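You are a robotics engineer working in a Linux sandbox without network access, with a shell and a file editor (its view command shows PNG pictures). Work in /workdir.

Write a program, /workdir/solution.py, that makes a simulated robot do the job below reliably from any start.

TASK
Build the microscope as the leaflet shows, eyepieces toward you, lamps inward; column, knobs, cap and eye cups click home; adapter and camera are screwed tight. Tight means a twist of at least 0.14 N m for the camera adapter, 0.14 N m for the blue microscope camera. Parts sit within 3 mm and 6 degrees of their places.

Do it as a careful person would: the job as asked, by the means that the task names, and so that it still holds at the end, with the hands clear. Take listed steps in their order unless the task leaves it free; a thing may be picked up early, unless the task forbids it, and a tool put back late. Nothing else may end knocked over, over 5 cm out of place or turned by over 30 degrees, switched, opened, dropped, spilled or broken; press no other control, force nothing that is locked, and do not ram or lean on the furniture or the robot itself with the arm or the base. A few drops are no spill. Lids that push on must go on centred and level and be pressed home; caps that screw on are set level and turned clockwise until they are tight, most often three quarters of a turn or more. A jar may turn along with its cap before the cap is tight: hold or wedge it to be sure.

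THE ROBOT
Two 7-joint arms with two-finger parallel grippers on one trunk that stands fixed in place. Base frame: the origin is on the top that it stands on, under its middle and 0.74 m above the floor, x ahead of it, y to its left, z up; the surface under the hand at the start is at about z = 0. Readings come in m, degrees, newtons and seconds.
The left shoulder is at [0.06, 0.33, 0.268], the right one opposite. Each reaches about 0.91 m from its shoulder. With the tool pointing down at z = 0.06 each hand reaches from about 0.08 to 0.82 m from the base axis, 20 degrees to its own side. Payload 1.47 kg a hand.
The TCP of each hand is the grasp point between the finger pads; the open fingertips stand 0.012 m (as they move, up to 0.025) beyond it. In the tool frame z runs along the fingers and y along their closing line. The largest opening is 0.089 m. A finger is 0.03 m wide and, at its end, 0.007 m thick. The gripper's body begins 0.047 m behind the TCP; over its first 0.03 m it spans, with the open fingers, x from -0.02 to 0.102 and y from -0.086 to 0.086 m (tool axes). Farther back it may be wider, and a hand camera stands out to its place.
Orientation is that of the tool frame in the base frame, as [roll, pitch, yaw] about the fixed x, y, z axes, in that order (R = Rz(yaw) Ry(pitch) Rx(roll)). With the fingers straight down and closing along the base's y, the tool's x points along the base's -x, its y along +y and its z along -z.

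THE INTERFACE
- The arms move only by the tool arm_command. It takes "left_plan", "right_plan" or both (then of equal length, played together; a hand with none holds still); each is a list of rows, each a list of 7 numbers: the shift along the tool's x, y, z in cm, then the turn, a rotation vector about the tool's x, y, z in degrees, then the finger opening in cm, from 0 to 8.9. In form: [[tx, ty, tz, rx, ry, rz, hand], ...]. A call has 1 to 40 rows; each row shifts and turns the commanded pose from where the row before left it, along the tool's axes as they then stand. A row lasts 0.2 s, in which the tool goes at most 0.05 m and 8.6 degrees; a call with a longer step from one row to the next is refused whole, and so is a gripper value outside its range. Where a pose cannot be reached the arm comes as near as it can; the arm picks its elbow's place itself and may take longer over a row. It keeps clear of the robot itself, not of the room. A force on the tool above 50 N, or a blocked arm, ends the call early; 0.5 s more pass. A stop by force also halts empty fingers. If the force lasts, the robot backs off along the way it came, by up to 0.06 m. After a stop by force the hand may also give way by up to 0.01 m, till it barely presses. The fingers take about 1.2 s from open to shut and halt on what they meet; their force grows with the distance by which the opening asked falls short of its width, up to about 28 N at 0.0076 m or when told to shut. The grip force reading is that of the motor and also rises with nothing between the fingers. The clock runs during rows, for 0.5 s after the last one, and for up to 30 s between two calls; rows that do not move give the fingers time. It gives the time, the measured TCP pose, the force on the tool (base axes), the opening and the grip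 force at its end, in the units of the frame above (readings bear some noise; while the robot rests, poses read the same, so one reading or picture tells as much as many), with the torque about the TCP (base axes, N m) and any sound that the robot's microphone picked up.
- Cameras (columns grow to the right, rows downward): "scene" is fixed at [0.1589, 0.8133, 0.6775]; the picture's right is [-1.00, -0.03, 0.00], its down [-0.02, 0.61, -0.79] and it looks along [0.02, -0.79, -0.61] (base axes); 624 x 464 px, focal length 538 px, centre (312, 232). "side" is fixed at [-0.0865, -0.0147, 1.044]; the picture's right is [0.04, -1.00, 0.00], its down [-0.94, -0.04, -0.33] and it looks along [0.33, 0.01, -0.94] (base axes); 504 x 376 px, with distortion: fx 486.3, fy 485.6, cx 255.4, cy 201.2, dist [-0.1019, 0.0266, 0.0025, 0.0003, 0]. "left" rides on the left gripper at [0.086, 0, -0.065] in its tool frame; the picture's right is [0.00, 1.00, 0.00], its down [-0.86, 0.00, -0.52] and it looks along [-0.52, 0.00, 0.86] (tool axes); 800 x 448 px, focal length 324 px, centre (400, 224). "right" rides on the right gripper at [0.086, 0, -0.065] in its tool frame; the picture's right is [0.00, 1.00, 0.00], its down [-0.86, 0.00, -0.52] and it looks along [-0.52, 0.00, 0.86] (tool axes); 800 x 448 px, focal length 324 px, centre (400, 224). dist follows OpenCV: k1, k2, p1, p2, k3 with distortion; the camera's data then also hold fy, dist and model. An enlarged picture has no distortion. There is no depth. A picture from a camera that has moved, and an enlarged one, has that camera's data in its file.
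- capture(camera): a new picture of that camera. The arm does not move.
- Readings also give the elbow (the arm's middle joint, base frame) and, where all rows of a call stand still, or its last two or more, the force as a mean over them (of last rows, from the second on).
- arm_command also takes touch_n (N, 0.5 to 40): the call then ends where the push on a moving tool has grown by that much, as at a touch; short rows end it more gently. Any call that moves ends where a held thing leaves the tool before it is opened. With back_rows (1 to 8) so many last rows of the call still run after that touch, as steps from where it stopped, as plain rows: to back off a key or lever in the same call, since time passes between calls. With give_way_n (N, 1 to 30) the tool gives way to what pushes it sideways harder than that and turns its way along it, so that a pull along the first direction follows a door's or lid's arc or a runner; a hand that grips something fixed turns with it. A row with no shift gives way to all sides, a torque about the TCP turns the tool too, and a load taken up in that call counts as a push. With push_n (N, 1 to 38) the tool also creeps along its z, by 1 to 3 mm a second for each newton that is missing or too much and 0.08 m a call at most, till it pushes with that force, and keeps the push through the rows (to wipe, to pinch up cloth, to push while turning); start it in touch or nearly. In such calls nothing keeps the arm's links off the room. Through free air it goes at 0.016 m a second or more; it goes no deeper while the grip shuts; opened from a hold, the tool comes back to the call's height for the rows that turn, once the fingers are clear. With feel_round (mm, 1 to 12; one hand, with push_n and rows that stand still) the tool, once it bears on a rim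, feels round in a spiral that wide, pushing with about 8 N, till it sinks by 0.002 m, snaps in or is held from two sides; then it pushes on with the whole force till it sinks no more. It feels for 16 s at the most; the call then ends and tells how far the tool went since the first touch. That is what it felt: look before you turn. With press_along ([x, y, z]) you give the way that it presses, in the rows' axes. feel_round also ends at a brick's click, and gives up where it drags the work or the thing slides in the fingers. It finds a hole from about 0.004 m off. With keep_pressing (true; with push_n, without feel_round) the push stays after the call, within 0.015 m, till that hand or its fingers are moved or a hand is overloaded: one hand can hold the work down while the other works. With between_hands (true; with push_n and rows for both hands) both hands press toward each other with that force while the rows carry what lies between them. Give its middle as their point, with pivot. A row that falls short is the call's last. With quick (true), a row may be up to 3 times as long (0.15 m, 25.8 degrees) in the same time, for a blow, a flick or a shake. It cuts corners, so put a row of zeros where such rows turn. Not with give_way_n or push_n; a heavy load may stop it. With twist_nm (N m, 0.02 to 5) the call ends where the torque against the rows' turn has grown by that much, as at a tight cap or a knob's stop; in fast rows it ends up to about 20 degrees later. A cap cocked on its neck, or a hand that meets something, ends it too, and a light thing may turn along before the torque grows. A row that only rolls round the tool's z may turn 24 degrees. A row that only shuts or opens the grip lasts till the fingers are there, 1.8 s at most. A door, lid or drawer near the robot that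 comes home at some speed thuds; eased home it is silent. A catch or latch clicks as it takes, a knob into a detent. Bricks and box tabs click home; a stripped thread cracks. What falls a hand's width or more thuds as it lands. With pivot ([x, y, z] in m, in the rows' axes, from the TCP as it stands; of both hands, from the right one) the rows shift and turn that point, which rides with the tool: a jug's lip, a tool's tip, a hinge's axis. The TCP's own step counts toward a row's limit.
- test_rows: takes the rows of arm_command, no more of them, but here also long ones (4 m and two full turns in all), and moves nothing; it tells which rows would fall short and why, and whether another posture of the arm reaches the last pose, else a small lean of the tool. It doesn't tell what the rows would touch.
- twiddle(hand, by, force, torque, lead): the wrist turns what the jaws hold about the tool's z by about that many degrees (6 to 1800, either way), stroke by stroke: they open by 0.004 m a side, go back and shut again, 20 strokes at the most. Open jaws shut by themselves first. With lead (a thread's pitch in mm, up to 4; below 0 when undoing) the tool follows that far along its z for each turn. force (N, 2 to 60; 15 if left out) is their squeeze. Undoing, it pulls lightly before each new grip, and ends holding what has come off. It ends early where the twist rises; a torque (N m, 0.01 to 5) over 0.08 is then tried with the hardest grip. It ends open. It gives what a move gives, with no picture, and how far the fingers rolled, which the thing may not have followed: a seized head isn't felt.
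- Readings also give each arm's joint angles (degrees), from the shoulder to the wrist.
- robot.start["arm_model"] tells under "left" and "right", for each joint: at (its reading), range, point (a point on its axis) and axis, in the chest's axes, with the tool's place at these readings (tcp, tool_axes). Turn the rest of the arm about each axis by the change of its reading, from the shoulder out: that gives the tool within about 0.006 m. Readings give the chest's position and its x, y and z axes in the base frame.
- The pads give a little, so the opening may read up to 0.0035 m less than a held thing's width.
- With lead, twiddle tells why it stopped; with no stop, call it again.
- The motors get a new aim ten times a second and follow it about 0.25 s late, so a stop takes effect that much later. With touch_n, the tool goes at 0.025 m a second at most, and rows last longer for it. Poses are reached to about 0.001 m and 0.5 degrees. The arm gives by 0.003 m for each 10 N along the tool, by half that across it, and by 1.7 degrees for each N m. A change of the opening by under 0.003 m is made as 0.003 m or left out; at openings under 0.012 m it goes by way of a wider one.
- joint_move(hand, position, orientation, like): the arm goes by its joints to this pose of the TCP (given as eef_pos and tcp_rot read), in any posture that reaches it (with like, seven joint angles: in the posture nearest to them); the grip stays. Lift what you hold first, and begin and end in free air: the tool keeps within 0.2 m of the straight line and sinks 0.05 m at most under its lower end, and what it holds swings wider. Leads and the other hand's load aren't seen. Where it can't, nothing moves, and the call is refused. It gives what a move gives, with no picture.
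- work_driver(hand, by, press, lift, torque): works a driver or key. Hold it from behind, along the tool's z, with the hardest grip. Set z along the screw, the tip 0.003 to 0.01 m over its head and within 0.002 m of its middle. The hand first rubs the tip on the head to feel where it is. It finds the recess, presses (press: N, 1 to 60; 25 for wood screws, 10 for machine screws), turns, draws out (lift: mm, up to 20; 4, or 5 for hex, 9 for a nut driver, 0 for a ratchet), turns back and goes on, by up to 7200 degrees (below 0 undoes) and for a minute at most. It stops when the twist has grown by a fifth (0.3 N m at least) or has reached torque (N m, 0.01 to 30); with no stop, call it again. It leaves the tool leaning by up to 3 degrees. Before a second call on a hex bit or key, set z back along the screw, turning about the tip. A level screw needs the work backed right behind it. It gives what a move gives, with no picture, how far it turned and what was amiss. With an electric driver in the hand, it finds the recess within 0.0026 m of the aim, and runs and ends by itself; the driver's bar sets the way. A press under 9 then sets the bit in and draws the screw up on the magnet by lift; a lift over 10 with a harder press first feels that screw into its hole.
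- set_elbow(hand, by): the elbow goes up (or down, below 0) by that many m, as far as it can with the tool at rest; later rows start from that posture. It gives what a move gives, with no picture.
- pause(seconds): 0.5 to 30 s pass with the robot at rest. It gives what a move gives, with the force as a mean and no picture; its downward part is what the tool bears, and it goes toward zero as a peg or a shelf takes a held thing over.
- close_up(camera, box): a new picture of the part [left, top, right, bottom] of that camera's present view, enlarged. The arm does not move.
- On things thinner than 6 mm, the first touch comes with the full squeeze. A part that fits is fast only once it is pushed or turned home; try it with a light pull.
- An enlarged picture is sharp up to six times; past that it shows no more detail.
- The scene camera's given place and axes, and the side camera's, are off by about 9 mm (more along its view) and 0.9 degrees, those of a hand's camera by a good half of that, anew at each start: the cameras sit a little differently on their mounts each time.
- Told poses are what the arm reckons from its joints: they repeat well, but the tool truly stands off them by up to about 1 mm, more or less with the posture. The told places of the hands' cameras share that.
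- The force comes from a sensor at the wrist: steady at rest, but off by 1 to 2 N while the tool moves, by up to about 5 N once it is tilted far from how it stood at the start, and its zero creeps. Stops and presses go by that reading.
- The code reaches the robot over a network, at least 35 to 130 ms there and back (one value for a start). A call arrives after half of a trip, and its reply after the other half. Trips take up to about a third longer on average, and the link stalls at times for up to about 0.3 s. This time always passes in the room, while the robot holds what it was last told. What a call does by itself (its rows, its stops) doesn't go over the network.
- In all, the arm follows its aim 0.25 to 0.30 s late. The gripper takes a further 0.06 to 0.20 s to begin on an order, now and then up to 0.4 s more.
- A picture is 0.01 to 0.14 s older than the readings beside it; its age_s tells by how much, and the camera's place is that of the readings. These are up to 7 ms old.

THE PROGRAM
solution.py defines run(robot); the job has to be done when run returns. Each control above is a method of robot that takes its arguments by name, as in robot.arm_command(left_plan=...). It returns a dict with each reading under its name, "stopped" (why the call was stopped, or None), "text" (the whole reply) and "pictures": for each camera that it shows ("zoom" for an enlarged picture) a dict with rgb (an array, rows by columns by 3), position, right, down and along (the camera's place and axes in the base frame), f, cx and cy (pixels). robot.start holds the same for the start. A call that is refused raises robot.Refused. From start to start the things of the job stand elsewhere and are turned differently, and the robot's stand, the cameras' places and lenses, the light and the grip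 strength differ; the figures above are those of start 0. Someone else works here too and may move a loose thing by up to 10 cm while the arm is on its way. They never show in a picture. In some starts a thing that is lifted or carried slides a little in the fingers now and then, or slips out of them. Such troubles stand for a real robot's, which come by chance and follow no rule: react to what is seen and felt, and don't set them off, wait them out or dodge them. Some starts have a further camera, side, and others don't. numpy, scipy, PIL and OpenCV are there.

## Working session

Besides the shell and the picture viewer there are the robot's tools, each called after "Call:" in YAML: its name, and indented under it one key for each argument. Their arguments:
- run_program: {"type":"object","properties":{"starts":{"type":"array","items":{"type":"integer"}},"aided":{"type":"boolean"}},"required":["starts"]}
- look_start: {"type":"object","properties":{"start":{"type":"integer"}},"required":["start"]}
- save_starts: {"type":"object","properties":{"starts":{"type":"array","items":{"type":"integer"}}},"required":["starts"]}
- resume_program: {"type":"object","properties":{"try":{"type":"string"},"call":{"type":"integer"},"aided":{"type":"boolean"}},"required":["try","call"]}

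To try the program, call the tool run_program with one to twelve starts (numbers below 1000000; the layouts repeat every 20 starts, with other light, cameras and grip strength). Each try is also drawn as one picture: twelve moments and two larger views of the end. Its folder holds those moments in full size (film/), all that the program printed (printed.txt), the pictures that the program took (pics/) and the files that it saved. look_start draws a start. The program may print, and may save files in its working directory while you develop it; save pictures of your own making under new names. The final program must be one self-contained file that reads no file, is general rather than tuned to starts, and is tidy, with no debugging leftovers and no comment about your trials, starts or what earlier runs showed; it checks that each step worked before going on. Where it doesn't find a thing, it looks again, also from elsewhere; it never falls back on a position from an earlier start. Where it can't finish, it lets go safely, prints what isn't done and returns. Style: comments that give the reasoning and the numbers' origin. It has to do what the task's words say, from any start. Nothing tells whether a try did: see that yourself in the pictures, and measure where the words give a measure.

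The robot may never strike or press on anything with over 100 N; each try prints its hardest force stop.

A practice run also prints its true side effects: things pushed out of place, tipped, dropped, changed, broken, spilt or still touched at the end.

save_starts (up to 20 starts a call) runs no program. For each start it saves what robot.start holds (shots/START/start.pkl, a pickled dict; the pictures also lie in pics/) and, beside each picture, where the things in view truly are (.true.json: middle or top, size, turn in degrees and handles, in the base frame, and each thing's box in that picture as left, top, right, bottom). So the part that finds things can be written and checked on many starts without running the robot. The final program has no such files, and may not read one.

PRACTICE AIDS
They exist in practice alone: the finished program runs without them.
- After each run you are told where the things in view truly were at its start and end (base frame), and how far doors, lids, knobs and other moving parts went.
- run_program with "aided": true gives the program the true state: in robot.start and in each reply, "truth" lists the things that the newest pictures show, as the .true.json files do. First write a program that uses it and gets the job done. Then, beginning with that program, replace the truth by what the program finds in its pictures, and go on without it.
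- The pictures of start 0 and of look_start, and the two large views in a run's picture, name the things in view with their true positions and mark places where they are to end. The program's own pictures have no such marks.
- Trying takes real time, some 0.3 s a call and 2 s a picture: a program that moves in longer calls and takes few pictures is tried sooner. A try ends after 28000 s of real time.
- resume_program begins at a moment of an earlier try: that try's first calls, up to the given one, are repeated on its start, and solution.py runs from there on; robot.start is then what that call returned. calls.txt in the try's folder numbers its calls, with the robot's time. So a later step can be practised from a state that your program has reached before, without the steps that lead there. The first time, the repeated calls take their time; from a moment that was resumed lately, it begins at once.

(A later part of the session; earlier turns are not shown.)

```bash
cd /workdir; sed -n 1,400p src/p8_*.py
```

```text
# ----------------------------------------------------------------------------------------
# The job.
# ----------------------------------------------------------------------------------------

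RESTS, CLICKS, SCREWS, WAITS = range(4)   # how a part is made fast; a knob waits for its fellow


class Seat:
    """Where a part belongs: `at` in the frame of what it's `on`. It goes in by `depth`."""

    def __init__(self, name, kind, on, at, depth, finish=RESTS):
        self.name, self.kind, self.on, self.at, self.depth, self.finish = name, kind, on, at, depth, finish
        # The optics hang far out in front of the column, and a few newtons more unclick it.
        self.steadied = kind in (OBJECTIVE, HEAD, ADAPTER, CAMERA, EYEPIECE, CUP)


SIDES = (("left", 1), ("right", -1))
STEPS = [
    Seat("stage plate", PLATE, "base", shift(), 4),
    *[Seat(f"{side} clip", CLIP, "base", shift(38, 34 * y, 1) @ turn(z=35 * y), 9) for side, y in SIDES[::-1]],
    Seat("column", COLUMN, "base", shift(113), 26, CLICKS),
    Seat("spacer", SPACER, "column", shift(z=26), 152),
    Seat("focus arm", ARM, "column", shift(z=68), 110),
    *[Seat(f"{side} knob", KNOB, "focus arm", shift(-30, 27.5 * y, 22) @ turn(z=90 * y), 9.5, WAITS)
      for side, y in SIDES],
    Seat("column cap", CAP, "column", shift(z=170), 8, CLICKS),
    *[Seat(f"{side} lamp", LAMP, "base", shift(-6, 68 * y) @ turn(z=90 * y), 18) for side, y in SIDES],
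    Seat("objective", OBJECTIVE, "focus arm", shift(-113, 0, 2), 40),
    Seat("head", HEAD, "objective", shift(z=30), 22),
    Seat("camera adapter", ADAPTER, "head", PORT, 6, SCREWS),
    Seat("camera", CAMERA, "camera adapter", shift(z=26), 6, SCREWS),
    *[Seat(f"{side} eyepiece", EYEPIECE, "head", TUBES[side] @ shift(z=-21), 21) for side, _ in SIDES],
    *[Seat(f"{side} eye cup", CUP, f"{side} eyepiece", shift(z=42), 7, CLICKS) for side, _ in SIDES],
]
SEATS = {seat.name: seat for seat in STEPS}

# Spots on the head's sides: pushed on a flank it swings with the focus arm, on a tube's cheek it turns.
FLANKS = {side: (0, 27.8 * y, 48) for side, y in SIDES}
CHEEKS = {side: apply(TUBES[side], (0, 15.4 * y, -7)) for side, y in SIDES}

SPARE = 14     # the fingers open this much wider than what they take
TIGHT = 0.2    # N m: the task's 0.14, and three times the noise of the torque reading
TRIES = 8
NO_ROOM = 50   # the cost of a grasp that would hit something
HEMMED_IN = 8  # that of one with 1.5 mm of room
GONE = "isn't to be seen in its place"


@functools.lru_cache
def hand_points(width):
    """Points on the fingers, open and shut on this width, and on the rest of the hand."""
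    return np.vstack([fingers(width + SPARE).skin(5), fingers(width).skin(5)]), palm(width + SPARE).skin(10)


def column_grasp(hand):
    """The tool in the column's frame: from the hand's own side and nearly level, between the focus
    arm and the cap, with the camera underneath and out of the other hand's way."""
    side = hand.chain.side
    return shift(0, -5 * side, 143) @ facing_down(90 * side) @ turn(y=-75) @ shift(z=-fingertip(20))


class Job(Bench):
    def __init__(self, robot):
        super().__init__(robot)
        self.built = {"base": self.base}
        self.busy = self.hands[0]   # the other hand is parked, or steadies the column
        self.barred = []            # hands and grasps that led nowhere in this step
        self.postures = {}          # those that have been worked out
        self.doubts = []            # what couldn't be made sure of
        self.unheard = 0            # clicks that were given up on

    def home(self, seat):
        """The pose of a seat, as its parent was last seen."""
        return self.built[seat.on].pose @ seat.at

    def seated(self, seat):
        return self.home(seat) @ turn(y=-seat.kind.sags)

    def square_up(self):
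        """Notes each built part as its seat holds it. That tells its depth and its tilt better than
        a picture does, and leaves it 2 mm of play at most."""
        for seat in STEPS[:len(self.built) - 1]:
            part, kind = self.built[seat.name], seat.kind
            error, middle = inv(self.seated(seat)) @ part.pose, kind.model.middle
            aside = np.clip(apply(error, middle) - middle, -2, 2) * (1 - kind.way)
            yaw = wrap(heading(error), kind.repeat) if kind.repeat else 0
            self.place(part, self.seated(seat) @ shift(*(middle + aside)) @ turn(z=yaw) @ shift(*-middle))

    # --- Choosing a grasp ---

    def kept_free(self, seat):
        """The room that either hand needs to steady the column during this step."""
        return [(model, self.built["column"].pose @ column_grasp(hand))
                for hand in self.hands for model in (fingers(20), palm(20)) if seat.steadied]

    def crowding(self, part, pose, grasp, up, beside=()):
        """The cost of how little room a grasp has, with the part in this pose and a little way up."""
        tool, (tips, back) = pose @ grasp.tool, hand_points(grasp.width)
        tips, back = apply(tool, tips), apply(tool, back)
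        room = back[:, 2].min() - TRAY
        if room < 0 or tips[:, 2].min() < TRAY + 0.5:
            return NO_ROOM
        room = min(room, clearance(back, [(part.kind.model, pose)]))
        for rise in (0, 40):
            if room >= 0:
                room = clearance(np.vstack([tips, back]) + rise * up, [*self.bodies(part), *beside], min(room, 10))
        return max(0, (10 - room) / 3) ** 2 + NO_ROOM * (room < 0)

    def choose(self, parts, grasps, ends, outward, seat=None):
        """Which of these parts to take, with which hand and grasp, and to which of these poses,
        which are come to from outward: the choice with most room at both ends, the easiest
        postures and the least change of hands."""
        crowded, options, best = {}, [], (NO_ROOM,)
        beside = self.kept_free(seat) if seat else []

        def once(known, label, tool, work, *arguments):
            key = label, *np.round(tool[:3].ravel(), 1)
            if key not in known:
                known[key] = work(*arguments)
            return known[key]

        def posture(hand, tool, approach):
            return once(self.postures, (hand, *approach), tool, hand.chain.posture, [shift(*approach) @ tool, tool])

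        for part, grasp in itertools.product(parts, grasps):
            first, crowding = part.pose @ grasp.tool, self.crowding(part, part.pose, grasp, part.up)
            for end in ends if crowding < NO_ROOM else ():
                last = end @ grasp.tool
                slant = sum((max(0, 135 - lean(tool)) / 15) ** 2 for tool in (first, last))
                cost = grasp.cost + crowding + slant + 0.3 * (wrap(heading(first) - heading(last)) / 180) ** 2
                options.append((cost, part, grasp, end, first, last))

        for cost, part, grasp, end, first, last in sorted(options, key=lambda option: option[0]):
            if cost < best[0]:
                cost += once(crowded, grasp.width, last, self.crowding, part, end, grasp, outward / norm(outward), beside)
            for hand in self.hands if cost < best[0] else ():
                taking = posture(hand, first, 100 * part.up)
                setting = taking and posture(hand, last, outward)
                if setting:
                    across = max(0, -hand.chain.side * first[1, 3]) / 120   # the other arm may be in the way
                    total = (cost + taking[0] + setting[0] + across ** 2 + 0.5 * (hand is not self.busy)
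                             + 3 * bool(beside and hand.steadying)
                             + 10 * self.barred.count((hand, grasp.tool.tobytes())))
                    if seat and seat.finish == SCREWS:   # the first stroke should be a long one
                        total += 8 * (1 - hand.chain.stroke(setting[1][-1]) / 350) ** 2
                    if total < best[0]:
                        best = total, part, hand, grasp, end
        if best[0] >= NO_ROOM:
            raise NoRoom("there's no room to take it or to set it in")
        return best[1:]

    # --- Taking a part ---

    def sees(self, part, shots):
        """Measures a part that the hand is coming to. Unless it stands flat it may lean a little."""
        if part.fallen:
            spread = (3, 3, 2, 5, 5, 5)
        else:
            spread = (3, 3, 0.7, *[0.7 if part.kind.holder or part.seat else 0.05] * 2, 4)
        return self.measure(part, shots, shift(*part.pose[:3, 3]), spread)

    def come_over(self, hand, part, grasp, opening, steadied=False):
        """Brings the hand over a part and looks at it. Gives the shot, if the part is still there."""
        other, self.busy = self.other(hand), hand
        hand.withdraw()
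        if steadied:
            self.steady(other)
        elif not (other.steadying and self.on_own_side(hand, part.pose)):
            self.park(other)
        hand.grip(opening)
        self.travel(hand, shift(*(70 * part.up)) @ part.pose @ grasp.tool, part.pose @ grasp.tool)
        hand.way_out = [hand.pose]
        shot = hand.look(apply(part.pose, part.kind.model.skin(10)))
        return shot if self.sees(part, [shot]) else None

    def on_own_side(self, hand, pose):
        return hand.chain.side * (pose[1, 3] - self.base.pose[1, 3]) > 100

    def pick(self, hand, part, grasp):
        """Grasps a part and lifts it free. It's looked at from above and again between the fingers,
        since someone may have moved it meanwhile."""
        far = self.come_over(hand, part, grasp, grasp.width + SPARE)
        if far:
            tool = part.pose @ grasp.tool
            stopped = hand.move(shift(*(55 * part.up)) @ tool, tool, stride=5, touch_n=6)
            near = hand.look(apply(part.pose, part.kind.model.skin(10)))
        if not (far and self.sees(part, [near]) and self.sees(part, [far, near])):
            part.lose(part.pose)
            raise Failure("it isn't where it was seen")
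        self.barred.append((hand, grasp.tool.tobytes()))
        if stopped:
            raise Failure("the hand met something on its way down")
        if norm((inv(hand.pose) @ part.pose @ grasp.tool)[:3, 3]) > 1.2:
            hand.reach(part.pose @ grasp.tool, stride=2)

        hand.grip(part.kind.squeezed)
        if not -5 < hand.width - grasp.width < 3:
            width = hand.width
            hand.grip(grasp.width + SPARE)
            part.lose(part.pose)
            raise Failure(f"the fingers closed to {width:.0f} mm instead of {grasp.width:.0f}")
        # The pads centre it and square it, but leave it as it is along their faces.
        hand.hold = twist(untwist(inv(hand.pose) @ part.pose @ grasp.tool) * (1, 0, 1, 0, 1, 0)) @ inv(grasp.tool)
        if part.seat:
            way, length = part.pose[:3, :3] @ part.kind.way, part.seat.depth
        else:
            way, length = UP, part.kind.sunk * (not part.fallen)
            part.source = part.pose
        seat, part.pose, part.seat, hand.part, hand.slipped = part.seat, None, None, part, False
        if hand.nudge(way, [4] * (int(length / 4) + 2), touch_n=25):
            self.let_go(hand, seat)
            raise Failure("it doesn't come away")
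        hand.way_out = []

    def take(self, seat):
        """Takes a part for this seat, once it's found, stands upright and has room round it."""
        kind = seat.kind
        parts = [thing for thing in self.things if thing.kind is kind and thing.parent is None]
        for part in parts:
            if part.pose is None:
                self.find_again(part)
            for _ in range(4):
                if part.fallen:
                    self.set_up(part)
            if part.fallen:
                raise Failure("it can't be stood up")
            if not (part.seat or kind.holder) and self.least_crowding(part, part.pose) > HEMMED_IN:
                self.shove(part)
        parts = [part for part in parts if part.seat is seat] or parts   # one that sits wrong is in the way
        home = self.home(seat) @ shift(*(kind.way * (kind.drops + 1)))
        outward = home[:3, :3] @ (kind.way * (seat.depth + 20) + 70 * UP)
        part, hand, grasp, end = self.choose(parts, kind.grasps, [home @ spin for spin in kind.turns], outward, seat)
        part.turned, part.chances = inv(home) @ end, 2
        self.pick(hand, part, grasp)

    # --- Parts that have fallen, or are hemmed in ---

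    def free_places(self, part, tilt):
        """Poses with this tilt in which a part can be put down. There's sure to be tray where it was
        laid out itself, and where those were that have been built in; the most open spots serve."""
        if part.kind is CLIP and not tilt:   # it stands only in its holder
            return [part.laid @ turn(z=yaw) for yaw in range(0, 360, 45)]
        skin, others = part.kind.model.skin(8), self.bodies(part)
        spots = [np.r_[apply(thing.laid, thing.kind.model.middle)[:2], 0] for thing in self.things
                 if (thing is part or thing.parent) and not thing.kind.holder]
        spots = spots or [np.r_[part.laid[:2, 3], 0]]
        spots.sort(key=lambda spot: -clearance([spot + 20 * UP], others, 120) + norm(spot - part.laid[:3, 3]) / 20)
        poses = [shift(*spot) @ turn(z=yaw) @ rest for spot in spots[:3] for yaw in range(0, 360, 45)
                 for rest in part.kind.rests(TRAY, [tilt], 90)]
        return [pose for pose in poses if clearance(apply(pose, skin), others) > 5]

    def set_up(self, part):
        """Stands a fallen part up. Where the hand can't tip it so far at one go, it's laid on its side
        in a place from where it can; and where it can't be taken at all, it's dragged into the open."""
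        lies, upright = part.pose, self.free_places(part, 0)
        if part.kind is KNOB:   # it's round about a level axis
            upright = [end @ spin for end in upright for spin in KNOB.spins[::2]]

        def move(start, ends):
            part.pose = start
            try:
                return self.choose([part], part.grasps, ends, 45 * UP)
            except NoRoom:
                return None
            finally:
                part.pose = lies

        choice = move(lies, upright)
        for pose in self.free_places(part, 90) if self.least_crowding(part, lies) < NO_ROOM else ():
            if not choice:
                choice = move(lies, [pose @ spin for spin in part.kind.spins])
                choice = choice and move(pose, upright) and choice
        if choice:
            self.lay(*choice)
        else:
            self.shove(part)

    def lay(self, part, hand, grasp, end):
        part.chances = 0
        self.pick(hand, part, grasp)
        part.source = end
        self.put_back(hand)

    def least_crowding(self, part, pose, grasps=None):
        return min([NO_ROOM] + [self.crowding(part, pose, grasp, UP) for grasp in grasps or part.grasps])

    def shove(self, part):
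        """Drags a part to where there's room round it, with shut fingertips on its top."""
        skin, others = apply(part.pose, part.kind.model.skin(5)), self.bodies(part)
        gap, holds = min(1, clearance(skin, others) - 2), part.grasps[::len(part.grasps) // 40 + 1]

        def cost(way):
            if min(clearance(skin + share * way, others) for share in np.linspace(0.2, 1, 5)) < gap:
                return np.inf
            end = shift(*way) @ part.pose   # where it was laid out there is tray under it
            return self.least_crowding(part, end, holds) + (norm(way) + norm(end[:3, 3] - part.laid[:3, 3])) / 40

        way = min((length * turn(z=yaw)[:3, 0] for length in (15, 30, 45, 60) for yaw in ANY_WAY), key=cost)
        top = skin[skin[:, 2] > skin[:, 2].max() - 1].mean(0)
        presses = [Grasp(inv(part.pose) @ shift(*top) @ facing_down(yaw), 0, 0) for yaw in ANY_WAY]
        _, hand, grasp, _ = self.choose([part], presses, [shift(*way) @ part.pose], 70 * UP)
        if not self.come_over(hand, part, grasp, 0):
            part.lose(part.pose)
            raise Failure("it isn't where it was seen")
        self.touch_down(hand, part, grasp)
        hand.way_out = [shift(*(way + 70 * UP)) @ hand.pose]
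        hand.move(shift(*way) @ hand.pose, stride=3, push_n=5)
        part.pose = shift(*way) @ part.pose
        hand.withdraw()

    def touch_down(self, hand, part, grasp):
        hand.reach(shift(*(10 * part.up)) @ part.pose @ grasp.tool, stride=5, touch_n=6)
        hand.move(shift(*(-4 * part.up)) @ part.pose @ grasp.tool, stride=1, touch_n=3)

    # --- Setting it in ---

    def check_hold(self, hand, shot=None):
        """Measures how the part lies between the pads, where it can only slide and swing.
        Gives the share of its edges that were met."""
        model = hand.part.kind.model
        shot = shot or hand.look(apply(hand.pose @ hand.hold, model.skin(10)))
        best, met = refine(model, shot.tool @ hand.hold, [shot], shot.tool, (0.4, 0.3, 0.4, 0.2, 0.5, 0.2),
                           reaches=(2, 1, 0.5, 0.5))
        for swung, slid in itertools.product((0, 10, -10), (0, 4, 8, 12)):
            if met > 0.85:
                break
            guess = shift(z=-slid) @ shot.tool @ turn(y=swung) @ hand.hold
            found, found_met = refine(model, guess, [shot], shot.tool, (2, 0.3, 3, 0.3, 6, 0.3))
            if found_met > met + 0.1:
                best, met = found, found_met
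        hand.hold = inv(shot.tool) @ best
        return met

    def let_go(self, hand, seat=None):
        """Opens the fingers and backs away from what they held."""
        part, hand.part = hand.part, None
        part.pose, part.seat = hand.pose @ hand.hold, seat
        hand.grip(hand.width + SPARE - 2 + (3 if part.kind.squeezed else 0))
        hand.way_out = [shift(*(part.up * max(70, part.seat.depth if part.seat else 0))) @ hand.pose]

    def steady(self, hand):
        """Takes hold of the column and leans on it. Its click comes undone at about 1.7 N m, and the optics'
        weight makes up to 1.3 of that. Drawing it back by 10 N bears as much; pushing down keeps the base put."""
        column = self.built["column"]
        if not hand.steadying:
            self.other(hand).withdraw()
            hand.withdraw()
            hand.grip(40)
            tool = column.pose @ column_grasp(hand)
            self.travel(hand, tool @ shift(z=-55), tool)
            hand.way_out = [hand.pose]
            shot = hand.look(points_round(apply(column.pose, (0, 0, 143)), 35))
            seen, met = refine(COLUMN.model, column.pose, [shot], column.pose, (2, *[0.1] * 5), self.bodies(column))
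            hand.reach((seen if met > SURE else column.pose) @ shift(1) @ column_grasp(hand), stride=5, touch_n=4)
            hand.idle = hand.force
            hand.grip(0)
            if abs(hand.width - 20) > 4:
                hand.grip(40)
                raise Failure("the fingers missed the column")
            hand.steadying = True
        load = 10 * column.pose[:3, 0] - 13 * UP
        hand.bear(load, hand.idle, 0.22)
        # Unless the robot is told to keep it up, the push is let off whenever the other hand is stopped.
        hand.press_on(load / norm(load), norm(load) - hand.idle @ load / norm(load), keep_pressing=True)

    def sees_parent(self, seat, shots):
        """Measures what the seat is on."""
        parent = self.built[seat.on]
        mouth = self.home(seat) @ shift(*(seat.kind.way * seat.depth))
        return self.measure(parent, shots, shift(*mouth[:3, 3]), (3, 3, 0.7, 0.1, 0.1, 1))

    def put(self, hand, seat):
        """Carries the part to its seat, sets it in, makes it fast and lets go of it."""
        part, kind = hand.part, seat.kind

        def tool(out, up=0):
            return self.home(seat) @ part.turned @ shift(*(kind.way * out + up * UP)) @ inv(hand.hold)

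        def about_mouth():
            return apply(self.home(seat), points_round(kind.way * seat.depth, 40))

        other = self.other(hand)
        if not other.steadying:
            self.park(other)
        # The steep view from far tells where the seat is, and the slanted one from near how high.
        above = tool(seat.depth + 20, 70)
        view = self.viewpoint(hand, self.built[seat.on], above, about_mouth().mean(0), self.kept_free(seat))
        self.travel(hand, view, above, tool(0))
        if seat.steadied:
            self.steady(other)
        shots = [hand.look(about_mouth())]
        if not self.sees_parent(seat, shots):
            self.find_stand()
            raise Failure(f"the {seat.on} isn't where it was")
        hand.reach(tool(seat.depth + 20, 65))
        hand.way_out = [hand.pose]
        hand.reach(tool(seat.depth + 20, 40), tool(seat.depth + 18), stride=5, touch_n=6)
        shots.append(hand.look([*about_mouth(), *apply(hand.pose @ hand.hold, kind.model.skin(10))]))
```

```bash
cd /workdir; sed -n 400,790p src/p8_*.py
```

```text
        shots.append(hand.look([*about_mouth(), *apply(hand.pose @ hand.hold, kind.model.skin(10))]))
        self.sees_parent(seat, shots)
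        self.check_hold(hand, shots[-1])
        hand.reach(tool(seat.depth + 11), stride=3, touch_n=5)
        hand.way_out.insert(0, hand.pose)
        if kind.squeezed:   # rubber settles between the pads, so it's measured once more
            self.check_hold(hand)
        way = self.home(seat)[:3, :3] @ kind.way
        hand.creep(tool(seat.depth + 2), way)

        if seat.finish == SCREWS:
            self.screw(hand, way)
        else:
            self.slide_in(hand, shift(*(way * kind.drops)) @ self.home(seat), way, seat.depth - kind.drops, kind.slack)
        if seat.finish == CLICKS and not kind.squeezed:   # a soft part would slide up between the pads
            self.push(hand, -way, kind.clicks_at, 1)
        self.let_go(hand, seat)
        part.parent, self.built[seat.name] = self.built[seat.on], part
        self.square_up()
        hand.withdraw()

    def slide_in(self, hand, home, way, depth, slack):
        """Lowers the part till it bears. Where that is on the mouth's rim, it's tried a little to
        each side, and then the robot feels round, which rocks the stand more. The arm follows a
        quarter of a second late, so it creeps wherever a touch is to be expected."""
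        def short():
            return ((hand.pose @ hand.hold)[:3, 3] - home[:3, 3]) @ way

        def lower(touch):
            out, rows = short(), []
            while out > -6:
                rows.append(4 if 9 < out < depth - 4 else 1)
                out -= rows[-1]
            hand.nudge(-way, rows, touch_n=touch)

        gentle, start = hand.part.kind.gentle, hand.pose
        lower(gentle)
        for angle in (0, 180, 60, 240, 120, 300):
            if short() < max(slack, depth - 4):
                break
            aside = turn(*(way * angle))[:3, :3] @ np.cross(way, home[:3, 1])
            hand.nudge(way, [2] * 2)
            hand.creep(shift(*(1.3 * aside - 0.5 * way)) @ start, way, 2)
            lower(gentle)
        for touch in (gentle + 1, gentle + 3):
            if short() > max(slack, depth - 4):
                hand.press_on(-way, gentle, feel_round=4)
            if short() > slack:
                lower(touch)
        if short() > slack:
            raise Failure(f"it sticks {short():.0f} mm short of home")

    def put_back(self, hand):
        """Sets the part down on the tray, or in its holder there."""
        part = hand.part
        sunk = part.kind.sunk * (norm(part.source[:3, 3] - part.laid[:3, 3]) < 5)

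        def tool(up):
            return shift(z=up) @ part.source @ inv(hand.hold)

        if not self.on_own_side(hand, part.source):
            self.park(self.other(hand))
        self.travel(hand, tool(sunk + 40), tool(0))
        hand.way_out = [hand.pose]
        self.check_hold(hand)
        hand.move(tool(sunk + 11), stride=4, touch_n=6)
        hand.creep(tool(sunk + 2), UP)
        with contextlib.suppress(Failure):   # wherever it has come to bear, it's looked at before it's taken again
            self.slide_in(hand, part.source, UP, sunk, 3)
        self.let_go(hand)
        part.pose = part.kind.righted(part.source)
        hand.withdraw()

    # --- Making it fast ---

    def unclicked(self):
        """How many of the joints that click have not been heard to, or have been heard to come undone."""
        finishes = [SEATS[name].finish for name in self.built if name in SEATS]
        due = finishes.count(CLICKS) + 2 * (finishes.count(WAITS) == 2)
        return due - self.link.sounds.count("snap") + self.link.sounds.count("pop") - self.unheard

    def push(self, hand, way, forces, coming=0):
        """Presses harder and harder till something clicks, unless all is clicked already, with
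        so many clicks coming besides. After each stop the hand eases off by itself."""
        snaps = self.link.sounds.count("snap")
        for force in forces:
            if self.unclicked() + coming > 0 and self.link.sounds.count("snap") == snaps:
                hand.nudge(way, [1] * int(4 + 0.7 * force), touch_n=force)   # arm and stand give 0.6 mm a newton

    def press(self, seat):
        """Presses a part that sits in its seat home, with the fingertips."""
        part = self.built[seat.name]
        _, hand, grasp, _ = self.choose([part], seat.kind.presses, [part.pose], 70 * part.up, seat)
        if not self.come_over(hand, part, grasp, grasp.width, seat.steadied):
            self.find_stand()
            self.look_for_stray(seat)
            raise Failure(f"the {seat.name} {GONE}")
        self.touch_down(hand, part, grasp)
        # A tube stands off the head's axis, so a push along it would turn the head; this one aims inward.
        inward = self.base.pose[:3, 1] * apply(inv(self.base.pose), part.pose[:3, 3])[1] / -300
        self.push(hand, inward - part.up, [force + 4 for force in seat.kind.clicks_at])
        hand.withdraw()
        self.square_up()

    def press_knobs(self):
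        """Presses both knobs home at once. Pressed from one side, the base would slide away, so
        each hand's shut fingers lean on one knob's face and the two pushes are kept alike."""
        knobs = [self.built[f"{hand.name} knob"] for hand in self.hands]
        ways = [-knob.pose[:3, 0] for knob in knobs]

        def tool(knob, out, up=0):
            return (knob.pose @ shift(17.5 + out, 0, up) @ facing_down() @ turn(y=-30)
                    @ shift(PAD, 0, -fingertip(0)))

        def advance(*steps):
            self.link.call("arm_command", **{
                f"{hand.name}_plan": hand.rows([np.r_[hand.pose[:3, :3].T @ way * length, 0, 0, 0] for length in lengths])
                for hand, way, lengths in zip(self.hands, ways, steps)})

        for hand, knob in sorted(zip(self.hands, knobs), key=lambda pair: pair[0] is not self.busy):
            hand.grip(0)
            self.travel(hand, tool(knob, 50, 40), tool(knob, 0))
            hand.way_out = [tool(knob, 35)]
        for hand, knob, way in zip(self.hands, knobs, ways):
            hand.reach(tool(knob, 8))
            hand.nudge(way, [1] * 14, touch_n=2)
        for _ in range(30):
            pushes = np.array([-hand.force @ way for hand, way in zip(self.hands, ways)])
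            if self.unclicked() <= 0 or pushes.max() > 32:
                break
            advance(*[(step, 0, 0) for step in 0.8 + np.clip(0.15 * (pushes[::-1] - pushes), -0.8, 0.8)])
        advance(*[[-2] * 10] * 2)
        for hand in self.hands:
            hand.withdraw()

    def secure(self, seat):
        """Presses what may not be clicked till all is. That is this step's part, unless something
        was last heard to come undone: that is most likely the column."""
        top = SEATS["column cap" if "column cap" in self.built else "column"]
        own = [seat] if seat.finish in (CLICKS, WAITS) else []
        for suspect in own * (self.link.sounds[-1:] != ["pop"]) + [top, *own, top, SEATS["right knob"]]:
            if self.unclicked() > 0 and suspect.name in self.built:
                self.press_knobs() if suspect.finish == WAITS else self.press(suspect)
        if self.unclicked() > 0:
            self.doubts.append(f"a click is missing since the {seat.name}")
        self.unheard += self.unclicked()

    def screw(self, hand, way):
        """Sets the part on its thread and turns it, stroke by stroke, till it's tight. The least
        offset from the thread's axis would rock the stand, so the part finds the thread by itself,
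        between loosened fingers, and the wrist gives way while it turns."""
        def roll(step, count, **options):
            return hand.send([(0, 0, 0, 0, 0, step)] * int(count), **options)

        def take_hold():
            hand.grip(0)
            if hand.width < width - 5:
                hand.part.lose(hand.pose)
                hand.part = None
                hand.grip(width + SPARE)
                raise Failure("it's gone from its thread")

        def tighten():
            """The head sits loose in the objective, and turns along at 0.009 N m for each newton that it
            bears; it weighs 5 N. The thread is 22 mm behind its axis, so a push to the left holds it, too."""
            hand.bear(3 * self.base.pose[:3, 1] - 14 * way, idle_force, 0.45)
            for _ in range(12):
                roll(1, 2)
                twist_now = hand.reading("moment") @ way - idle_twist
                if twist_now > TIGHT:
                    break
            hand.bear(np.zeros(3), idle_force, 0.45)
            return twist_now > TIGHT

        width = hand.width
        hand.grip(width + 4)
        hand.nudge(-way, [1] * 4)
        idle_force, idle_twist, height = hand.force, hand.reading("moment") @ way, hand.pose[2, 3]
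        take_hold()
        turned, caught = 0, False
        for _ in range(12):
            if hand.chain.stroke(hand.joints) < 70:
                if not caught and not hand.nudge(way, [0.5] * 12, touch_n=2):
                    raise Failure("it doesn't catch its thread")
                caught = True
                back, pose = 90 * int((hand.chain.stroke(-hand.joints) - 10) / 90), hand.pose
                hand.grip(1.3 * width + 8)   # clear of a square's corners
                roll(-22.5, back / 22.5)
                hand.reach(shift(z=height - turned / 360 - pose[2, 3]) @ pose @ turn(z=-back))   # 1 mm a turn
                take_hold()
            ahead = hand.chain.stroke(hand.joints)
            # Running down takes about 0.04 N m; then the twist rises by 0.015 N m a degree.
            stopped = roll(4, (ahead - 40) / 4, push_n=2, give_way_n=1.5, twist_nm=0.08)
            turned += ahead - hand.chain.stroke(hand.joints)
            if stopped and tighten():
                if turned > 250:
                    return
                roll(-6, turned / 6 + 5)
                raise Failure("it jams at the start of its thread")
        self.doubts.append(f"the {hand.part.kind.name} doesn't get tight")

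    # --- Checking, and trying again ---

    def misfit(self, seat, shots):
        """What these shots show to be wrong with a part in its seat. The limits are the task's
        3 mm and 6 degrees, less what a measurement may be off."""
        part = self.built[seat.name]
        pose = part.pose
        self.sees_parent(seat, shots)
        part.pose = pose
        if not self.measure(part, shots, pose, (1, 1, 1, 0.7, 0.7, 3)):
            return GONE
        error = inv(self.seated(seat)) @ part.pose
        off = norm(apply(error, seat.kind.model.middle) - seat.kind.model.middle)
        if seat.kind in (CLIP, LAMP) and abs(heading(error)) > 3.5:
            return f"is turned by {heading(error):.0f} degrees"
        if off > (2.6 if seat.finish == RESTS else 5) or lean(error) > 4:
            return f"sits {off:.1f} mm and {lean(error):.0f} degrees off"
        return None

    def confirm(self, hand, seat):
        """Looks at the part now that the fingers are off it, and from the side too if it seems wrong."""
        part, start = self.built[seat.name], hand.pose
        around = apply(part.pose, points_round(part.kind.model.middle, part.kind.model.radius + 12))
        shots = [hand.look(around)]
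        wrong = self.misfit(seat, shots)
        for aside in (50, -50) if wrong else ():
            pose = start @ shift(0, aside, -25)
            if hand.chain.posture([start, pose]) and self.room_at(hand, pose) > 15:
                hand.reach(pose)
                return self.misfit(seat, shots + [hand.look(around)])
        return wrong

    def look_for_stray(self, seat):
        """If the last part that was built is found lying about, its step begins anew."""
        part, stray = self.built[seat.name], Thing(seat.kind)
        if seat is STEPS[len(self.built) - 2] and self.look_round(stray, part.pose):
            del self.built[seat.name]
            part.pose, part.seat, part.parent = stray.pose, None, None
            raise Failure("it has fallen out of its place")

    def astray(self):
        """How far the head is turned anticlockwise, and how far it stands to the left of the stage.
        It sits loose in the objective, and the focus arm has a degree of play on the column."""
        error = inv(self.base.pose) @ self.built["head"].pose
        return heading(error), error[1, 3]

    def look_at_head(self):
        """Measures the head against the base, in one picture from in front and above."""
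        hand, head = self.busy, self.built["head"]
        poses = {yaw: self.base.pose @ shift(-10, 0, 340) @ facing_down(180 + yaw) for yaw in (0, 30, -30, 60, -60)}
        yaw = min(poses, key=lambda yaw: (hand.chain.posture([poses[yaw]]) or [np.inf])[0] + abs(yaw) / 30)
        self.travel(hand, poses[yaw])
        shots = [hand.look([*apply(head.pose, HEAD.model.skin(20)), *apply(self.base.pose, points_round(UP, 80))])]
        self.measure(self.base, shots, self.base.pose, (1, 1, 0.3, 0.01, 0.01, 0.3))
        if not self.measure(head, shots, head.pose, (1.5, 1.5, 0.7, 0.1, 0.1, 3)):
            self.find_stand()

    def nudge_head(self, hand, spot, beyond):
        """Pushes with shut fingers on a spot on the head's side, till that is so far beyond where it belongs."""
        head, side, (turned, aside) = self.built["head"], hand.chain.side, self.astray()
        straight = head.pose @ shift(0, -aside) @ turn(z=-turned)
        tool = straight @ shift(*spot) @ facing_down(75 * side) @ turn(y=-78) @ shift(PAD, 0, -fingertip(0))
        tool = tool @ shift(z=clearance(apply(tool, fingers(0).skin(2)), [(HEAD.model, straight)]))
        sticks_out = max(0, side * apply(inv(straight) @ head.pose, spot)[1] - abs(spot[1]))
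        self.busy = hand
        self.steady(self.other(hand))
        hand.grip(0)
        self.travel(hand, tool @ shift(z=-50 - sticks_out), tool)
        hand.way_out = [hand.pose]
        hand.reach(tool @ shift(z=-8 - sticks_out), stride=5, touch_n=3)
        hand.move(tool @ shift(z=beyond), stride=1, touch_n=8)
        hand.withdraw()

    def straighten_head(self):
        """Screwing, and pushing into the tubes, may have turned the head or swung it aside.
        A push that falls short is made deeper the next time: the stand gives, too."""
        pushed = []
        for _ in range(6):
            self.look_at_head()
            turned, aside = self.astray()
            if abs(turned) > 3:
                hand, spots = self.hands[int(turned > 0)], CHEEKS
            elif abs(aside) > 2.2:
                hand, spots = self.hands[int(aside < 0)], FLANKS
            else:
                return
            pushed.append((hand, spots is CHEEKS))
            self.nudge_head(hand, spots[hand.name], pushed.count(pushed[-1]) * (1.5 if spots is CHEEKS else 0.7))
        self.doubts.append("the head may not stand straight")

    def find_stand(self):
        """Finds the base again, and with it all that is built on it."""
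        self.fixtures.append(UNSEEN)
        try:
            shots = self.sweep(spots_round(self.base.pose), points_round(apply(self.base.pose, (20, 0, 60)), 130))
        finally:
            self.fixtures.pop()
        if shots and not self.measure(self.base, shots, self.base.pose, (3, 3, 0.5, 0.01, 0.01, 2)):
            for pose in Overview(shots).find(BASE, []):
                self.place(self.base, pose)
        self.square_up()
        if "head" in self.built:
            self.measure(self.built["head"], shots, self.built["head"].pose, (2, 2, 1, 0.1, 0.1, 5))

    def recover(self, hand):
        """Brings a hand into free air and sees whether it still has its part. A part that keeps
        missing its seat is put back, to be taken in another way."""
        part, pose, slipped = hand.part, hand.pose, hand.slipped
        hand.slipped = False
        try:
            hand.withdraw()
            if part:
                hand.rest()
                # The fingers don't shut on rubber, so there only a look tells.
                if hand.width < 3 or part.kind.squeezed and self.check_hold(hand) < 0.5:
                    part.lose(pose)
                    hand.part = None
                    return
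                part.chances -= not slipped
                if part.chances <= 0:
                    self.put_back(hand)
        except Failure as failure:
            print(f"While backing out: {failure}.")

    def do(self, seat):
        """One step of the leaflet, tried again where it goes wrong."""
        self.barred.clear()
        retakes = 2
        for _ in range(TRIES):
            try:
                if seat.name not in self.built:
                    if not self.busy.part:
                        self.take(seat)
                    self.put(self.busy, seat)
                    wrong = self.confirm(self.busy, seat)
                    if wrong == GONE:
                        self.look_for_stray(seat)
                    elif wrong and seat.finish in (RESTS, WAITS) and retakes and self.unclicked() <= 0:
                        retakes -= 1
                        self.built.pop(seat.name).parent = None
                        raise Failure(f"it {wrong}")
                    if wrong and seat.finish in (RESTS, SCREWS):   # of the others the click tells
                        self.doubts.append(f"the {seat.name} {wrong}")
                    self.square_up()
                self.secure(seat)
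                if seat.name in ("head", "camera", STEPS[-1].name):
                    self.straighten_head()
                if seat is STEPS[-1]:
                    self.other(self.busy).withdraw()
                self.secure(seat)
                return
            except DeadEnd:
                raise
            except Failure as failure:
                print(f"The {seat.name}: {failure}.")
                for hand in (self.busy, self.other(self.busy)):
                    self.recover(hand)
        raise Failure(f"the {seat.name} couldn't be fitted in {TRIES} tries")

    def clear_hands(self):
        """Puts down what is still held, and takes both hands away."""
        for hand in (self.busy, self.other(self.busy)):
            try:
                if hand.part:
                    self.put_back(hand)
                self.park(hand)
            except Failure as failure:
                print(f"The {hand.name} hand stays where it is: {failure}.")


def run(robot):
    job = Job(robot)
    try:
        job.survey()
        for seat in STEPS:
            job.do(seat)
    except Failure as failure:
        print(f"Stopping: {failure}.")
    job.clear_hands()
    undone = [seat.name for seat in STEPS if seat.name not in job.built]
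    print(f"Not done: {', '.join(undone)}." if undone else "All parts are fitted.")
    for doubt in job.doubts:
        print(f"Not sure: {doubt}.")
```

```bash
cd /workdir; cat dev/w.py; cat dev/off.py; cat dev/b.py
```

```text
# ---- dev wrapper ----
import pickle, time, base64, traceback
np.set_printoptions(suppress=True,linewidth=250,precision=1)
class D: quiet=False; n=0; step='survey'; job=None; meta={}; f=None
def log(*a):
    if D.f is None: D.f=open('log.txt','w')
    print(D.n,*a,file=D.f,flush=True)
KINDS={k.name:k for k in KIT}
_call=Link.call
def call(self,c,**a):
    try: r=_call(self,c,**a)
    except Failure as e: D.n+=1; log('REFUSED',str(e)[:200]); raise
    D.n+=1
    if c in('capture','close_up'): return r
    ex=[x.replace('hand out of reach, approached as far as the arm can','OOR')[:130] for x in r['text'].split('\n') if x and not x.startswith(('clock','left_','right_','chest','left joints allow','right joints allow','head pan'))]
    ex=['TOUCH' if 'force on the tool changed' in x else x for x in ex]
    ex=[x.replace('hardest press','HP')[:40] if x.startswith('hardest press') else x for x in ex if not x.startswith('stops so far')]
    if c=='joint_move' and (r['stopped'] or np.abs(wrap(np.array(r[a['hand']+'_joint angles'])-a['like'])).max()>4): ex.append('LIKE %s'%np.round(a['like']))
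    for h in D.job.hands if [x for x in ex if x[:2]!='HP'] or not D.quiet else ():
        if a.get('hand')==h.name or h.name+'_plan' in a:
            o={k:v for k,v in a.items() if not k.endswith('_plan') and k not in('hand','position','orientation','like','press_along')}
            log('  ',h.name[0],'swing' if c=='joint_move' else len(a.get(h.name+'_plan',[])),o or '','t%.0f'%r['clock'],'p',h.pose[:3,3],'y%.0f'%heading(h.pose),'F',h.force,'M',r[h.name+'_moment'],'w%.1f'%h.width,'q' if c=='joint_move' or 'push_n' in a else '',h.joints.round().astype(int) if c=='joint_move' or 'push_n' in a else '','S%s'%(D.job.other(h).idle-D.job.other(h).force).round().astype(int) if D.job.other(h).steadying else '',ex or '')
    return r
Link.call=call
_look=Hand.look
def look(self,points=None):
    s=_look(self,points); s.n=D.n; J=D.job
    D.meta[D.n]=dict(step=D.step,hand=self.name,width=self.width,mount=self.mount,held=self.part and (self.part.kind.name,self.hold),things=[(t.kind.name,t.pose) for t in J.things if t.pose is not None],fits=[])
    return s
Hand.look=look
_measure=Bench.measure; _refine=refine
def refine(*a,**k):
    r=_refine(*a,**k); D.mets.append(r[1]); return r
D.mets=[]
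def measure(self,thing,shots,frame,spread,*a,**k):
    p=thing.pose; D.mets=[]; ok=_measure(self,thing,shots,frame,spread,*a,**k)
    log('SEE',thing.kind.name,[s.n for s in shots],ok,'met',np.round(D.mets,2).tolist(),'moved',untwist(inv(frame)@thing.pose@inv(p)@frame),'at',untwist(thing.pose))
    for s in shots: D.meta.get(s.n,{'fits':[]})['fits'].append((thing.kind.name,thing.pose))
    return ok
Bench.measure=measure
_ch=Job.check_hold
def check_hold(self,hand,shot=None):
    shot=shot or hand.look(apply(hand.pose@hand.hold,hand.part.kind.model.skin(10)))
    p=hand.hold; D.mets=[]; r=_ch(self,hand,shot); log('HOLD',shot.n,np.round(D.mets,2).tolist(),'moved',untwist(hand.hold@inv(p))); D.meta[shot.n]['fits'].append((hand.part.kind.name,shot.tool@hand.hold)); return r
Job.check_hold=check_hold
_si=Job.slide_in
def slide_in(self,hand,home,*a):
    log('   in  off',(inv(home)@hand.pose@hand.hold)[:3,3])
    try: return _si(self,hand,home,*a)
    finally: log('   out off',(inv(home)@hand.pose@hand.hold)[:3,3])
Job.slide_in=slide_in
_cr=Hand.creep
def creep(self,goal,way,*a):
    e0=self.pose[:3,3]-goal[:3,3]; D.quiet=True; _cr(self,goal,way,*a); D.quiet=False; e=self.pose[:3,3]-goal[:3,3]; log('CREEP',e0-e0@way*way,'->',e-e@way*way,'%.1f'%(e@way),'p',self.pose[:3,3],'F',self.force)
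Hand.creep=creep
_mf=Job.misfit
def misfit(self,seat,shots):
    r=_mf(self,seat,shots); log('FIT',r,untwist(inv(self.home(seat))@self.built[seat.name].pose),'head %.1f %.1f'%self.astray() if 'head' in self.built else ''); return r
Job.misfit=misfit
_print=print
def print(*a,**k):
    if 'file' not in k: log('PRINT',*a)
    _print(*a,**k)
_choose=Job.choose
def choose(self,*a):
    t=time.process_time(); r=_choose(self,*a); log('CHOSE',r[1].name,'lean','%.0f/%.0f'%(180-lean(r[0].pose@r[2].tool),180-lean(r[3]@r[2].tool)),'w',r[2].width,'yaw %.0f'%heading(r[0].pose@r[2].tool),'to','%.0f'%heading(r[3]@r[2].tool),'%.1fs'%(time.process_time()-t)); return r
Job.choose=choose
_ma=Overview.matches
def matches(self,*a):
    self.last=list(_ma(self,*a)); return self.last
Overview.matches=matches
_lh=Job.look_at_head
def look_at_head(self):
    _lh(self); log('HEAD %.1f %.1f'%self.astray())
Job.look_at_head=look_at_head
_find=Overview.find
def find(self,kind,*a,**k):
    r=_find(self,kind,*a,**k); log('FIND',kind.name,[untwist(p) for p in r],[(round(float(m[0]),2),round(float(m[1]),2),round(lean(m[2]))) for m in sorted(self.last,key=lambda m:-m[0]*min(m[1],.8))[:4]]); return r
Overview.find=find
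_mm=fine_mount
def fine_mount(*a):
    r=_mm(*a); log('MOUNT',untwist(inv(MOUNT)@r[0]).round(2).tolist(),round(r[1],2)); return r
def save(J,tag):
    ix=lambda t:None if t is None else [x is t for x in J.things].index(True)
    hs={id(k.holder):k.name for k in KIT if k.holder}
    S=dict(n=D.n,static=D.static,things=[(t.pose,ix(t.parent)) for t in J.things],holders=[(hs[id(m)],p) for m,p in J.fixtures if id(m) in hs],
           hands=[(h.mount,h.opening,h.offsets[-9:],ix(h.part),h.hold) for h in J.hands],built={k:ix(v) for k,v in J.built.items()},busy=J.hands.index(J.busy),sounds=J.link.sounds,clock=J.link.readings['clock'],
           more=[(h.white,h.steadying,h.way_out) for h in J.hands],idle=[h.idle for h in J.hands],laid=[t.laid for t in J.things])
    pickle.dump(S,open(f'state_{tag}.pkl','wb')); pickle.dump(D.meta,open('meta.pkl','wb'))
def restore(robot,S):
    for k,v in S['static'].items():
        if k=='pictures' or k not in robot.start: robot.start[k]=v
    D.static=S['static']; J=D.job=Job(robot); D.n=S['n']; T=lambda i:None if i is None else J.things[i]
    for t,(p,i) in zip(J.things,S['things']): t.pose,t.parent=p,T(i)
    J.fixtures=[b for b in J.fixtures if b is not UNSEEN]+[(LEAFLET,shift(460))]+[(KINDS[n].holder,p) for n,p in S['holders']]
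    for h,(m,o,off,i,hold) in zip(J.hands,S['hands']): h.mount,h.opening,h.offsets,h.part,h.hold=m,o,off,T(i),hold
    for k,i in S['built'].items(): J.things[i].seat=SEATS.get(k)
    J.built={k:T(i) for k,i in S['built'].items()}; J.busy=J.hands[S['busy']]; J.link.sounds=S['sounds']
    for h,m in zip(J.hands,S.get('more',[(np.log(np.array([190.,190,180])),False,[])]*2)): h.white,h.steadying,h.way_out=m
    for h,m in zip(J.hands,S.get('idle',[None,None])): h.idle=m
    for t,p in zip(J.things,S.get('laid',[t.pose for t in J.things])): t.laid=p
    J.square_up()
    log('resumed at clock',S['clock'],robot.start['clock']); return J
def begin(robot):
    if RESUME: return restore(robot,pickle.loads(base64.b64decode(RESUME)))
    D.static={k:v for k,v in robot.start.items() if k not in('pictures','text','truth')}; D.static['pictures']={h:{k:robot.start['pictures'][h][k] for k in('f','cx','cy')} for h in('left','right')}
    J=D.job=Job(robot); J.survey(); return J
def run(robot):
    t0=time.time()
    try:
        J=begin(robot)
        if ORBIT: save(J,0); return orbit(J)
        for i,seat in enumerate(STEPS[:UNTIL]):
            if seat.name in J.built: continue
            D.step=seat.name; save(J,i); log('=====',i,seat.name,'real %.0f'%(time.time()-t0)); J.do(seat)
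        save(J,'end'); J.clear_hands(); print('done',J.link.sounds,J.doubts)
    except Exception as e:
        log(traceback.format_exc()); print('FAILED',D.step,repr(e)[:200])
    finally:
        pickle.dump(D.meta,open('meta.pkl','wb'))
def orbit(J):
    for h,c,kinds in((J.hands[0],(300,310),(ARM,COLUMN,SPACER,CAP,CLIP,PLATE)),(J.hands[1],(300,-170),(HEAD,OBJECTIVE,CAMERA,ADAPTER,LAMP,EYEPIECE,CUP,KNOB))):
        J.park(J.other(h))
        for yaw in(90,30,-30,-90,-150,150):
            eye=np.r_[c+np.array([np.cos(np.radians(yaw)),np.sin(np.radians(yaw))])*(150,190),250]
            for dz in(0,40,80):
                T=shift(*eye)@shift(z=dz)@facing_down(yaw)@shift(-86,0,65); p=h.chain.posture([T])
                if p and p[0]<8 and clearance(apply(T,J.bulk(h)),J.bodies(),25)>=25: break
            else: continue
            try: J.travel(h,T)
            except Failure as e: log(e); continue
            for k in kinds:
                for t in [t for t in J.things if t.kind is k][:2 if k is KNOB else 1]:
                    D.step=k.name; P=apply(t.pose,k.model.skin(10)); q=apply(inv(h.pose@h.mount),P.mean(0))
                    if (np.abs(q[:2]/q[2]*h.focal)<h.half).all(): s=h.look(P); D.meta[s.n]['fits'].append((k.name,t.pose))
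"""offline: load saved shots"""
import pickle,time,json,glob,os,sys
for f in('p1_frames','p2_shapes','p3_kit','p4_arm','p5_vision','p6_search'): exec(open(f'/workdir/src/{f}.py').read())
np.set_printoptions(suppress=True,linewidth=200,precision=2)
CAL={'left':np.array([-0.592, -1.092, 8.14, 0.417, -0.067, 0.08]),'right':np.array([4.872, -4.027, 5.565, 0.172, -0.309, -0.26])}
class FH:
    def __init__(s,n,w,m): s.name,s.width,s.mount,s.part,s.focal,s.half=n,w,m,None,324,np.array([400,224])
def load(f,hand=None,width=88.9):
    d=json.load(open(f+'.json')); d['rgb']=cv2.imread(f+'.png')[...,::-1]; n=d.get('hand',hand)
    s=Shot(d,FH(n,d.get('width',width),np.array(d['mount']) if 'mount' in d else MOUNT@twist(CAL[n]))); s.rgb=d['rgb']; s.name=os.path.basename(f); s.d=d; return s
def overlay(shot,items,others=(),g=.6):
    im=(255*(shot.rgb/255.)**g).astype('u1').copy()
    for k,(m,p) in enumerate(items):
        q=inv(shot.camera)@p; P,_=shot.outline(m,q,[*others,*[x for x in items if x[1] is not p and x[0].solids]])
        for u in shot.pixels(apply(q,P)): cv2.circle(im,tuple(np.round(u*16).astype(int)),18,[(255,40,0),(0,255,0),(255,0,255),(255,255,0)][k%4],-1,cv2.LINE_AA,4)
    cv2.putText(im,shot.name,(4,14),0,.5,(255,255,0)); return im
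def sheet(ims,out='/workdir/pics/a.png',cols=2,sc=1):
    ims=[cv2.resize(i,None,fx=sc,fy=sc,interpolation=cv2.INTER_AREA) for i in ims]; H=max(i.shape[0] for i in ims); W=max(i.shape[1] for i in ims)
    ims=[np.pad(i,((0,H-i.shape[0]),(0,W-i.shape[1]),(0,0))) for i in ims]
    while len(ims)%cols: ims.append(ims[0]*0)
    cv2.imwrite(out,np.vstack([np.hstack(ims[i:i+cols]) for i in range(0,len(ims),cols)])[...,::-1])

KINDS={k.name:k for k in KIT}
def shots_of(run,want=lambda n,m:True):
    M=pickle.load(open(f'/workdir/runs/{run}/meta.pkl','rb')); o=[]
    FS=sorted([f for f in glob.glob(f'/workdir/runs/{run}/pics/*.json') if '/000_' not in f and 'true' not in f],key=lambda f:int(os.path.basename(f).split('_')[0]))[-len(M):]
    assert len(FS)==len(M),(len(FS),len(M))
    for (n,m),f in zip(M.items(),FS):
        if not want(n,m): continue
        f=f[:-5]; d=json.load(open(f+'.json')); d['rgb']=cv2.imread(f+'.png')[...,::-1]; h=FH(m['hand'],m['width'],m['mount'])
        if m['held']: h.part=type('T',(),dict(kind=KINDS[m['held'][0]])); h.hold=m['held'][1]
        s=Shot(d,h); s.white=s.brightest(); s.rgb=d['rgb']; s.name='%s %d %s'%(run[:3]+run[9:],n,m['step']); s.m=m; s.n=n; s.bodies=lambda but,m=m:[(KINDS[k].model,p) for k,p in m['things'] if not(k==but[0] and norm(p[:3,3]-but[1][:3,3])<15)]; o.append(s)
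    return o
"""build the dev solution: b.py [orbit] [until=N] [resume=runs/xxx/state_3.pkl]"""
import sys,glob,base64,pickle,py_compile,os
o=dict(a.split('=') if '=' in a else (a,1) for a in sys.argv[1:])
s=''.join(open(f).read() for f in sorted(glob.glob('/workdir/src/p*.py')))
r=base64.b64encode(open(o['resume'],'rb').read()).decode() if 'resume' in o else None
if r: S=pickle.load(open(o['resume'],'rb')); print('resume call',S['n'],'clock',S['clock']); print([l for l in open(os.path.dirname(o['resume'])+'/calls.txt') if l.startswith('%d '%S['n'])])
s+=open('/workdir/dev/w.py').read()+f"\nRESUME={r!r}\nORBIT={'orbit' in o}\nUNTIL={o.get('until',99)}\n"
if 'extra' in o: s+=open(o['extra']).read()
open('/workdir/solution.py','w').write(s); py_compile.compile('/workdir/solution.py',doraise=True); os.system('date')
```

```bash
cd /workdir; cat dev/t_lamp.py; cat dev/t_cal.py; cat dev/s.py; ls dev runs | head -150
```

```text
exec(open('/workdir/dev/off.py').read())
ims=[]
for run in ['037_start1','037_start2','037_start10','037_start12','031_start7','030_start3','030_start8']:
    try: SS=shots_of(run,lambda n,m:m['held'] and m['held'][0]=='spot lamp')
    except Exception as e: print(run,repr(e)[:80]); continue
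    for s in SS:
        hold=s.m['held'][1]; P=s.tool@hold
        ax=(hold@LAMP_HEAD)[:3,2]; fr=s.tool@turn(y=np.degrees(np.arctan2(ax[0],ax[2])))
        o=[]
        b,m=refine(LAMP.model,P,[s],s.tool,(0.4,0.3,0.4,0.2,0.5,0.2),reaches=(2,1,.5,.5)); o.append(round(m,2))
        for roll in(0,4,-4):
            g=fr@turn(z=roll)@inv(fr)@P
            b,m=refine(LAMP.model,g,[s],fr,(0.4,0.3,0.4,0.2,0.5,4)); o.append((round(m,2),untwist(inv(fr)@b@inv(P)@fr).round(1).tolist()))
        print(s.name,s.m['hand'],*o)
exec(open('/workdir/dev/off.py').read())
import sys
def lens(n): return twist(n[:6])@np.diag([1+n[12]/100,1+n[12]/100,1,1])
for run in sys.argv[1:]:
    try: SS=shots_of(run,lambda n,m:m['step']=='survey')
    except Exception as e: continue
    for hand in('right','left'):
        S=[s for s in SS if s.m['hand']==hand and s.n>18 and s.n<46][:6]
        if len(S)<6: print(run,hand,len(S)); continue
        B,F=S[0::2],S[1::2]
        mount=rough_mount(F); base=shift(260,90,24)
        for sf,sz in((1e-3,2),(1,2),(1,.3)):
            bv=[(shot,BASE.model,lambda n,tool=shot.tool:inv(tool@mount@lens(n))@base@twist(n[6:12]),()) for shot in B]
            fv=[(shot,finger_edges(shot.width),lambda n:inv(mount@lens(n)),()) for shot in F]
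            n,met=fit(fv+bv,(2,2,2,1,1,1,5,5,sz,.1,.1,2,sf),(4,3,2,1,.5,.5))
            print(run,hand,untwist(inv(MOUNT)@mount@twist(n[:6])),'f%.2f'%n[12],round(met,2),'base',untwist(base@twist(n[6:12])), 'told f',round(F[0].hand.focal))
import glob
def F(k): return glob.glob(f'/workdir/src/p{k}_*.py')[0] if isinstance(k,int) else k
def sub(f, a, b, n=1):
    f=F(f); s=open(f).read(); assert s.count(a)==n,(f,a,s.count(a)); open(f,'w').write(s.replace(a,b))
def between(f,a,b,new):
    f=F(f); s=open(f).read(); i=s.index(a); j=s.index(b,i) if b else len(s); open(f,'w').write(s[:i]+new+s[j:])
dev:
a.txt
b.py
b.sh
b.txt
d1.py
d2.py
d3.py
d4.py
dims.py
e1.py
ev.py
ins.py
k10.py
k11.py
k12.py
k13.py
k14.py
k15.py
k16.py
k17.py
k2.py
k3.py
k4.py
k5.py
k6.py
k7.py
k8.py
k9.py
kin.py
lg.sh
lib0.py
m1.py
m2.py
m3.py
m4.py
m5.py
m6.py
m7.py
m8.py
mc.py
meas.py
mk.sh
mock.py
mont.py
off.py
s.py
t.py
t1.py
t2.py
t3.py
t4.py
t5.py
t6.py
t7.py
t8.py
t_cal.py
t_cal2.py
t_lamp.py
t_sw.py
v.py
w.py
x0.py
x1.py
x2.py
x3.py
x4.py
x5.py
x6.py
x7.py
x8.py
x9.py

runs:
002_start1
003_start0
004_start0
005_start0
006_start0
007_start0
008_start0
009_start0
010_start0
011_start0
012_start0
013_start0
014_start0
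014_start14
014_start17
014_start3
014_start6
014_start9
015_start0
015_start1
015_start14
015_start18
015_start3
015_start8
016_start0
016_start11
016_start16
016_start5
017_start0
018_start0
018_start1
018_start2
018_start3
019_start0
019_start1
019_start2
019_start3
020_start0
021_start0
022_start0
023_start0
024_start0
025_start0
026_start0
027_start0
028_start0
029_start0
030_start1
030_start3
030_start4
030_start7
031_start7
032_start7
033_start7
034_start7
035_start7
036_start7
037_start1
037_start10
037_start12
037_start2
```

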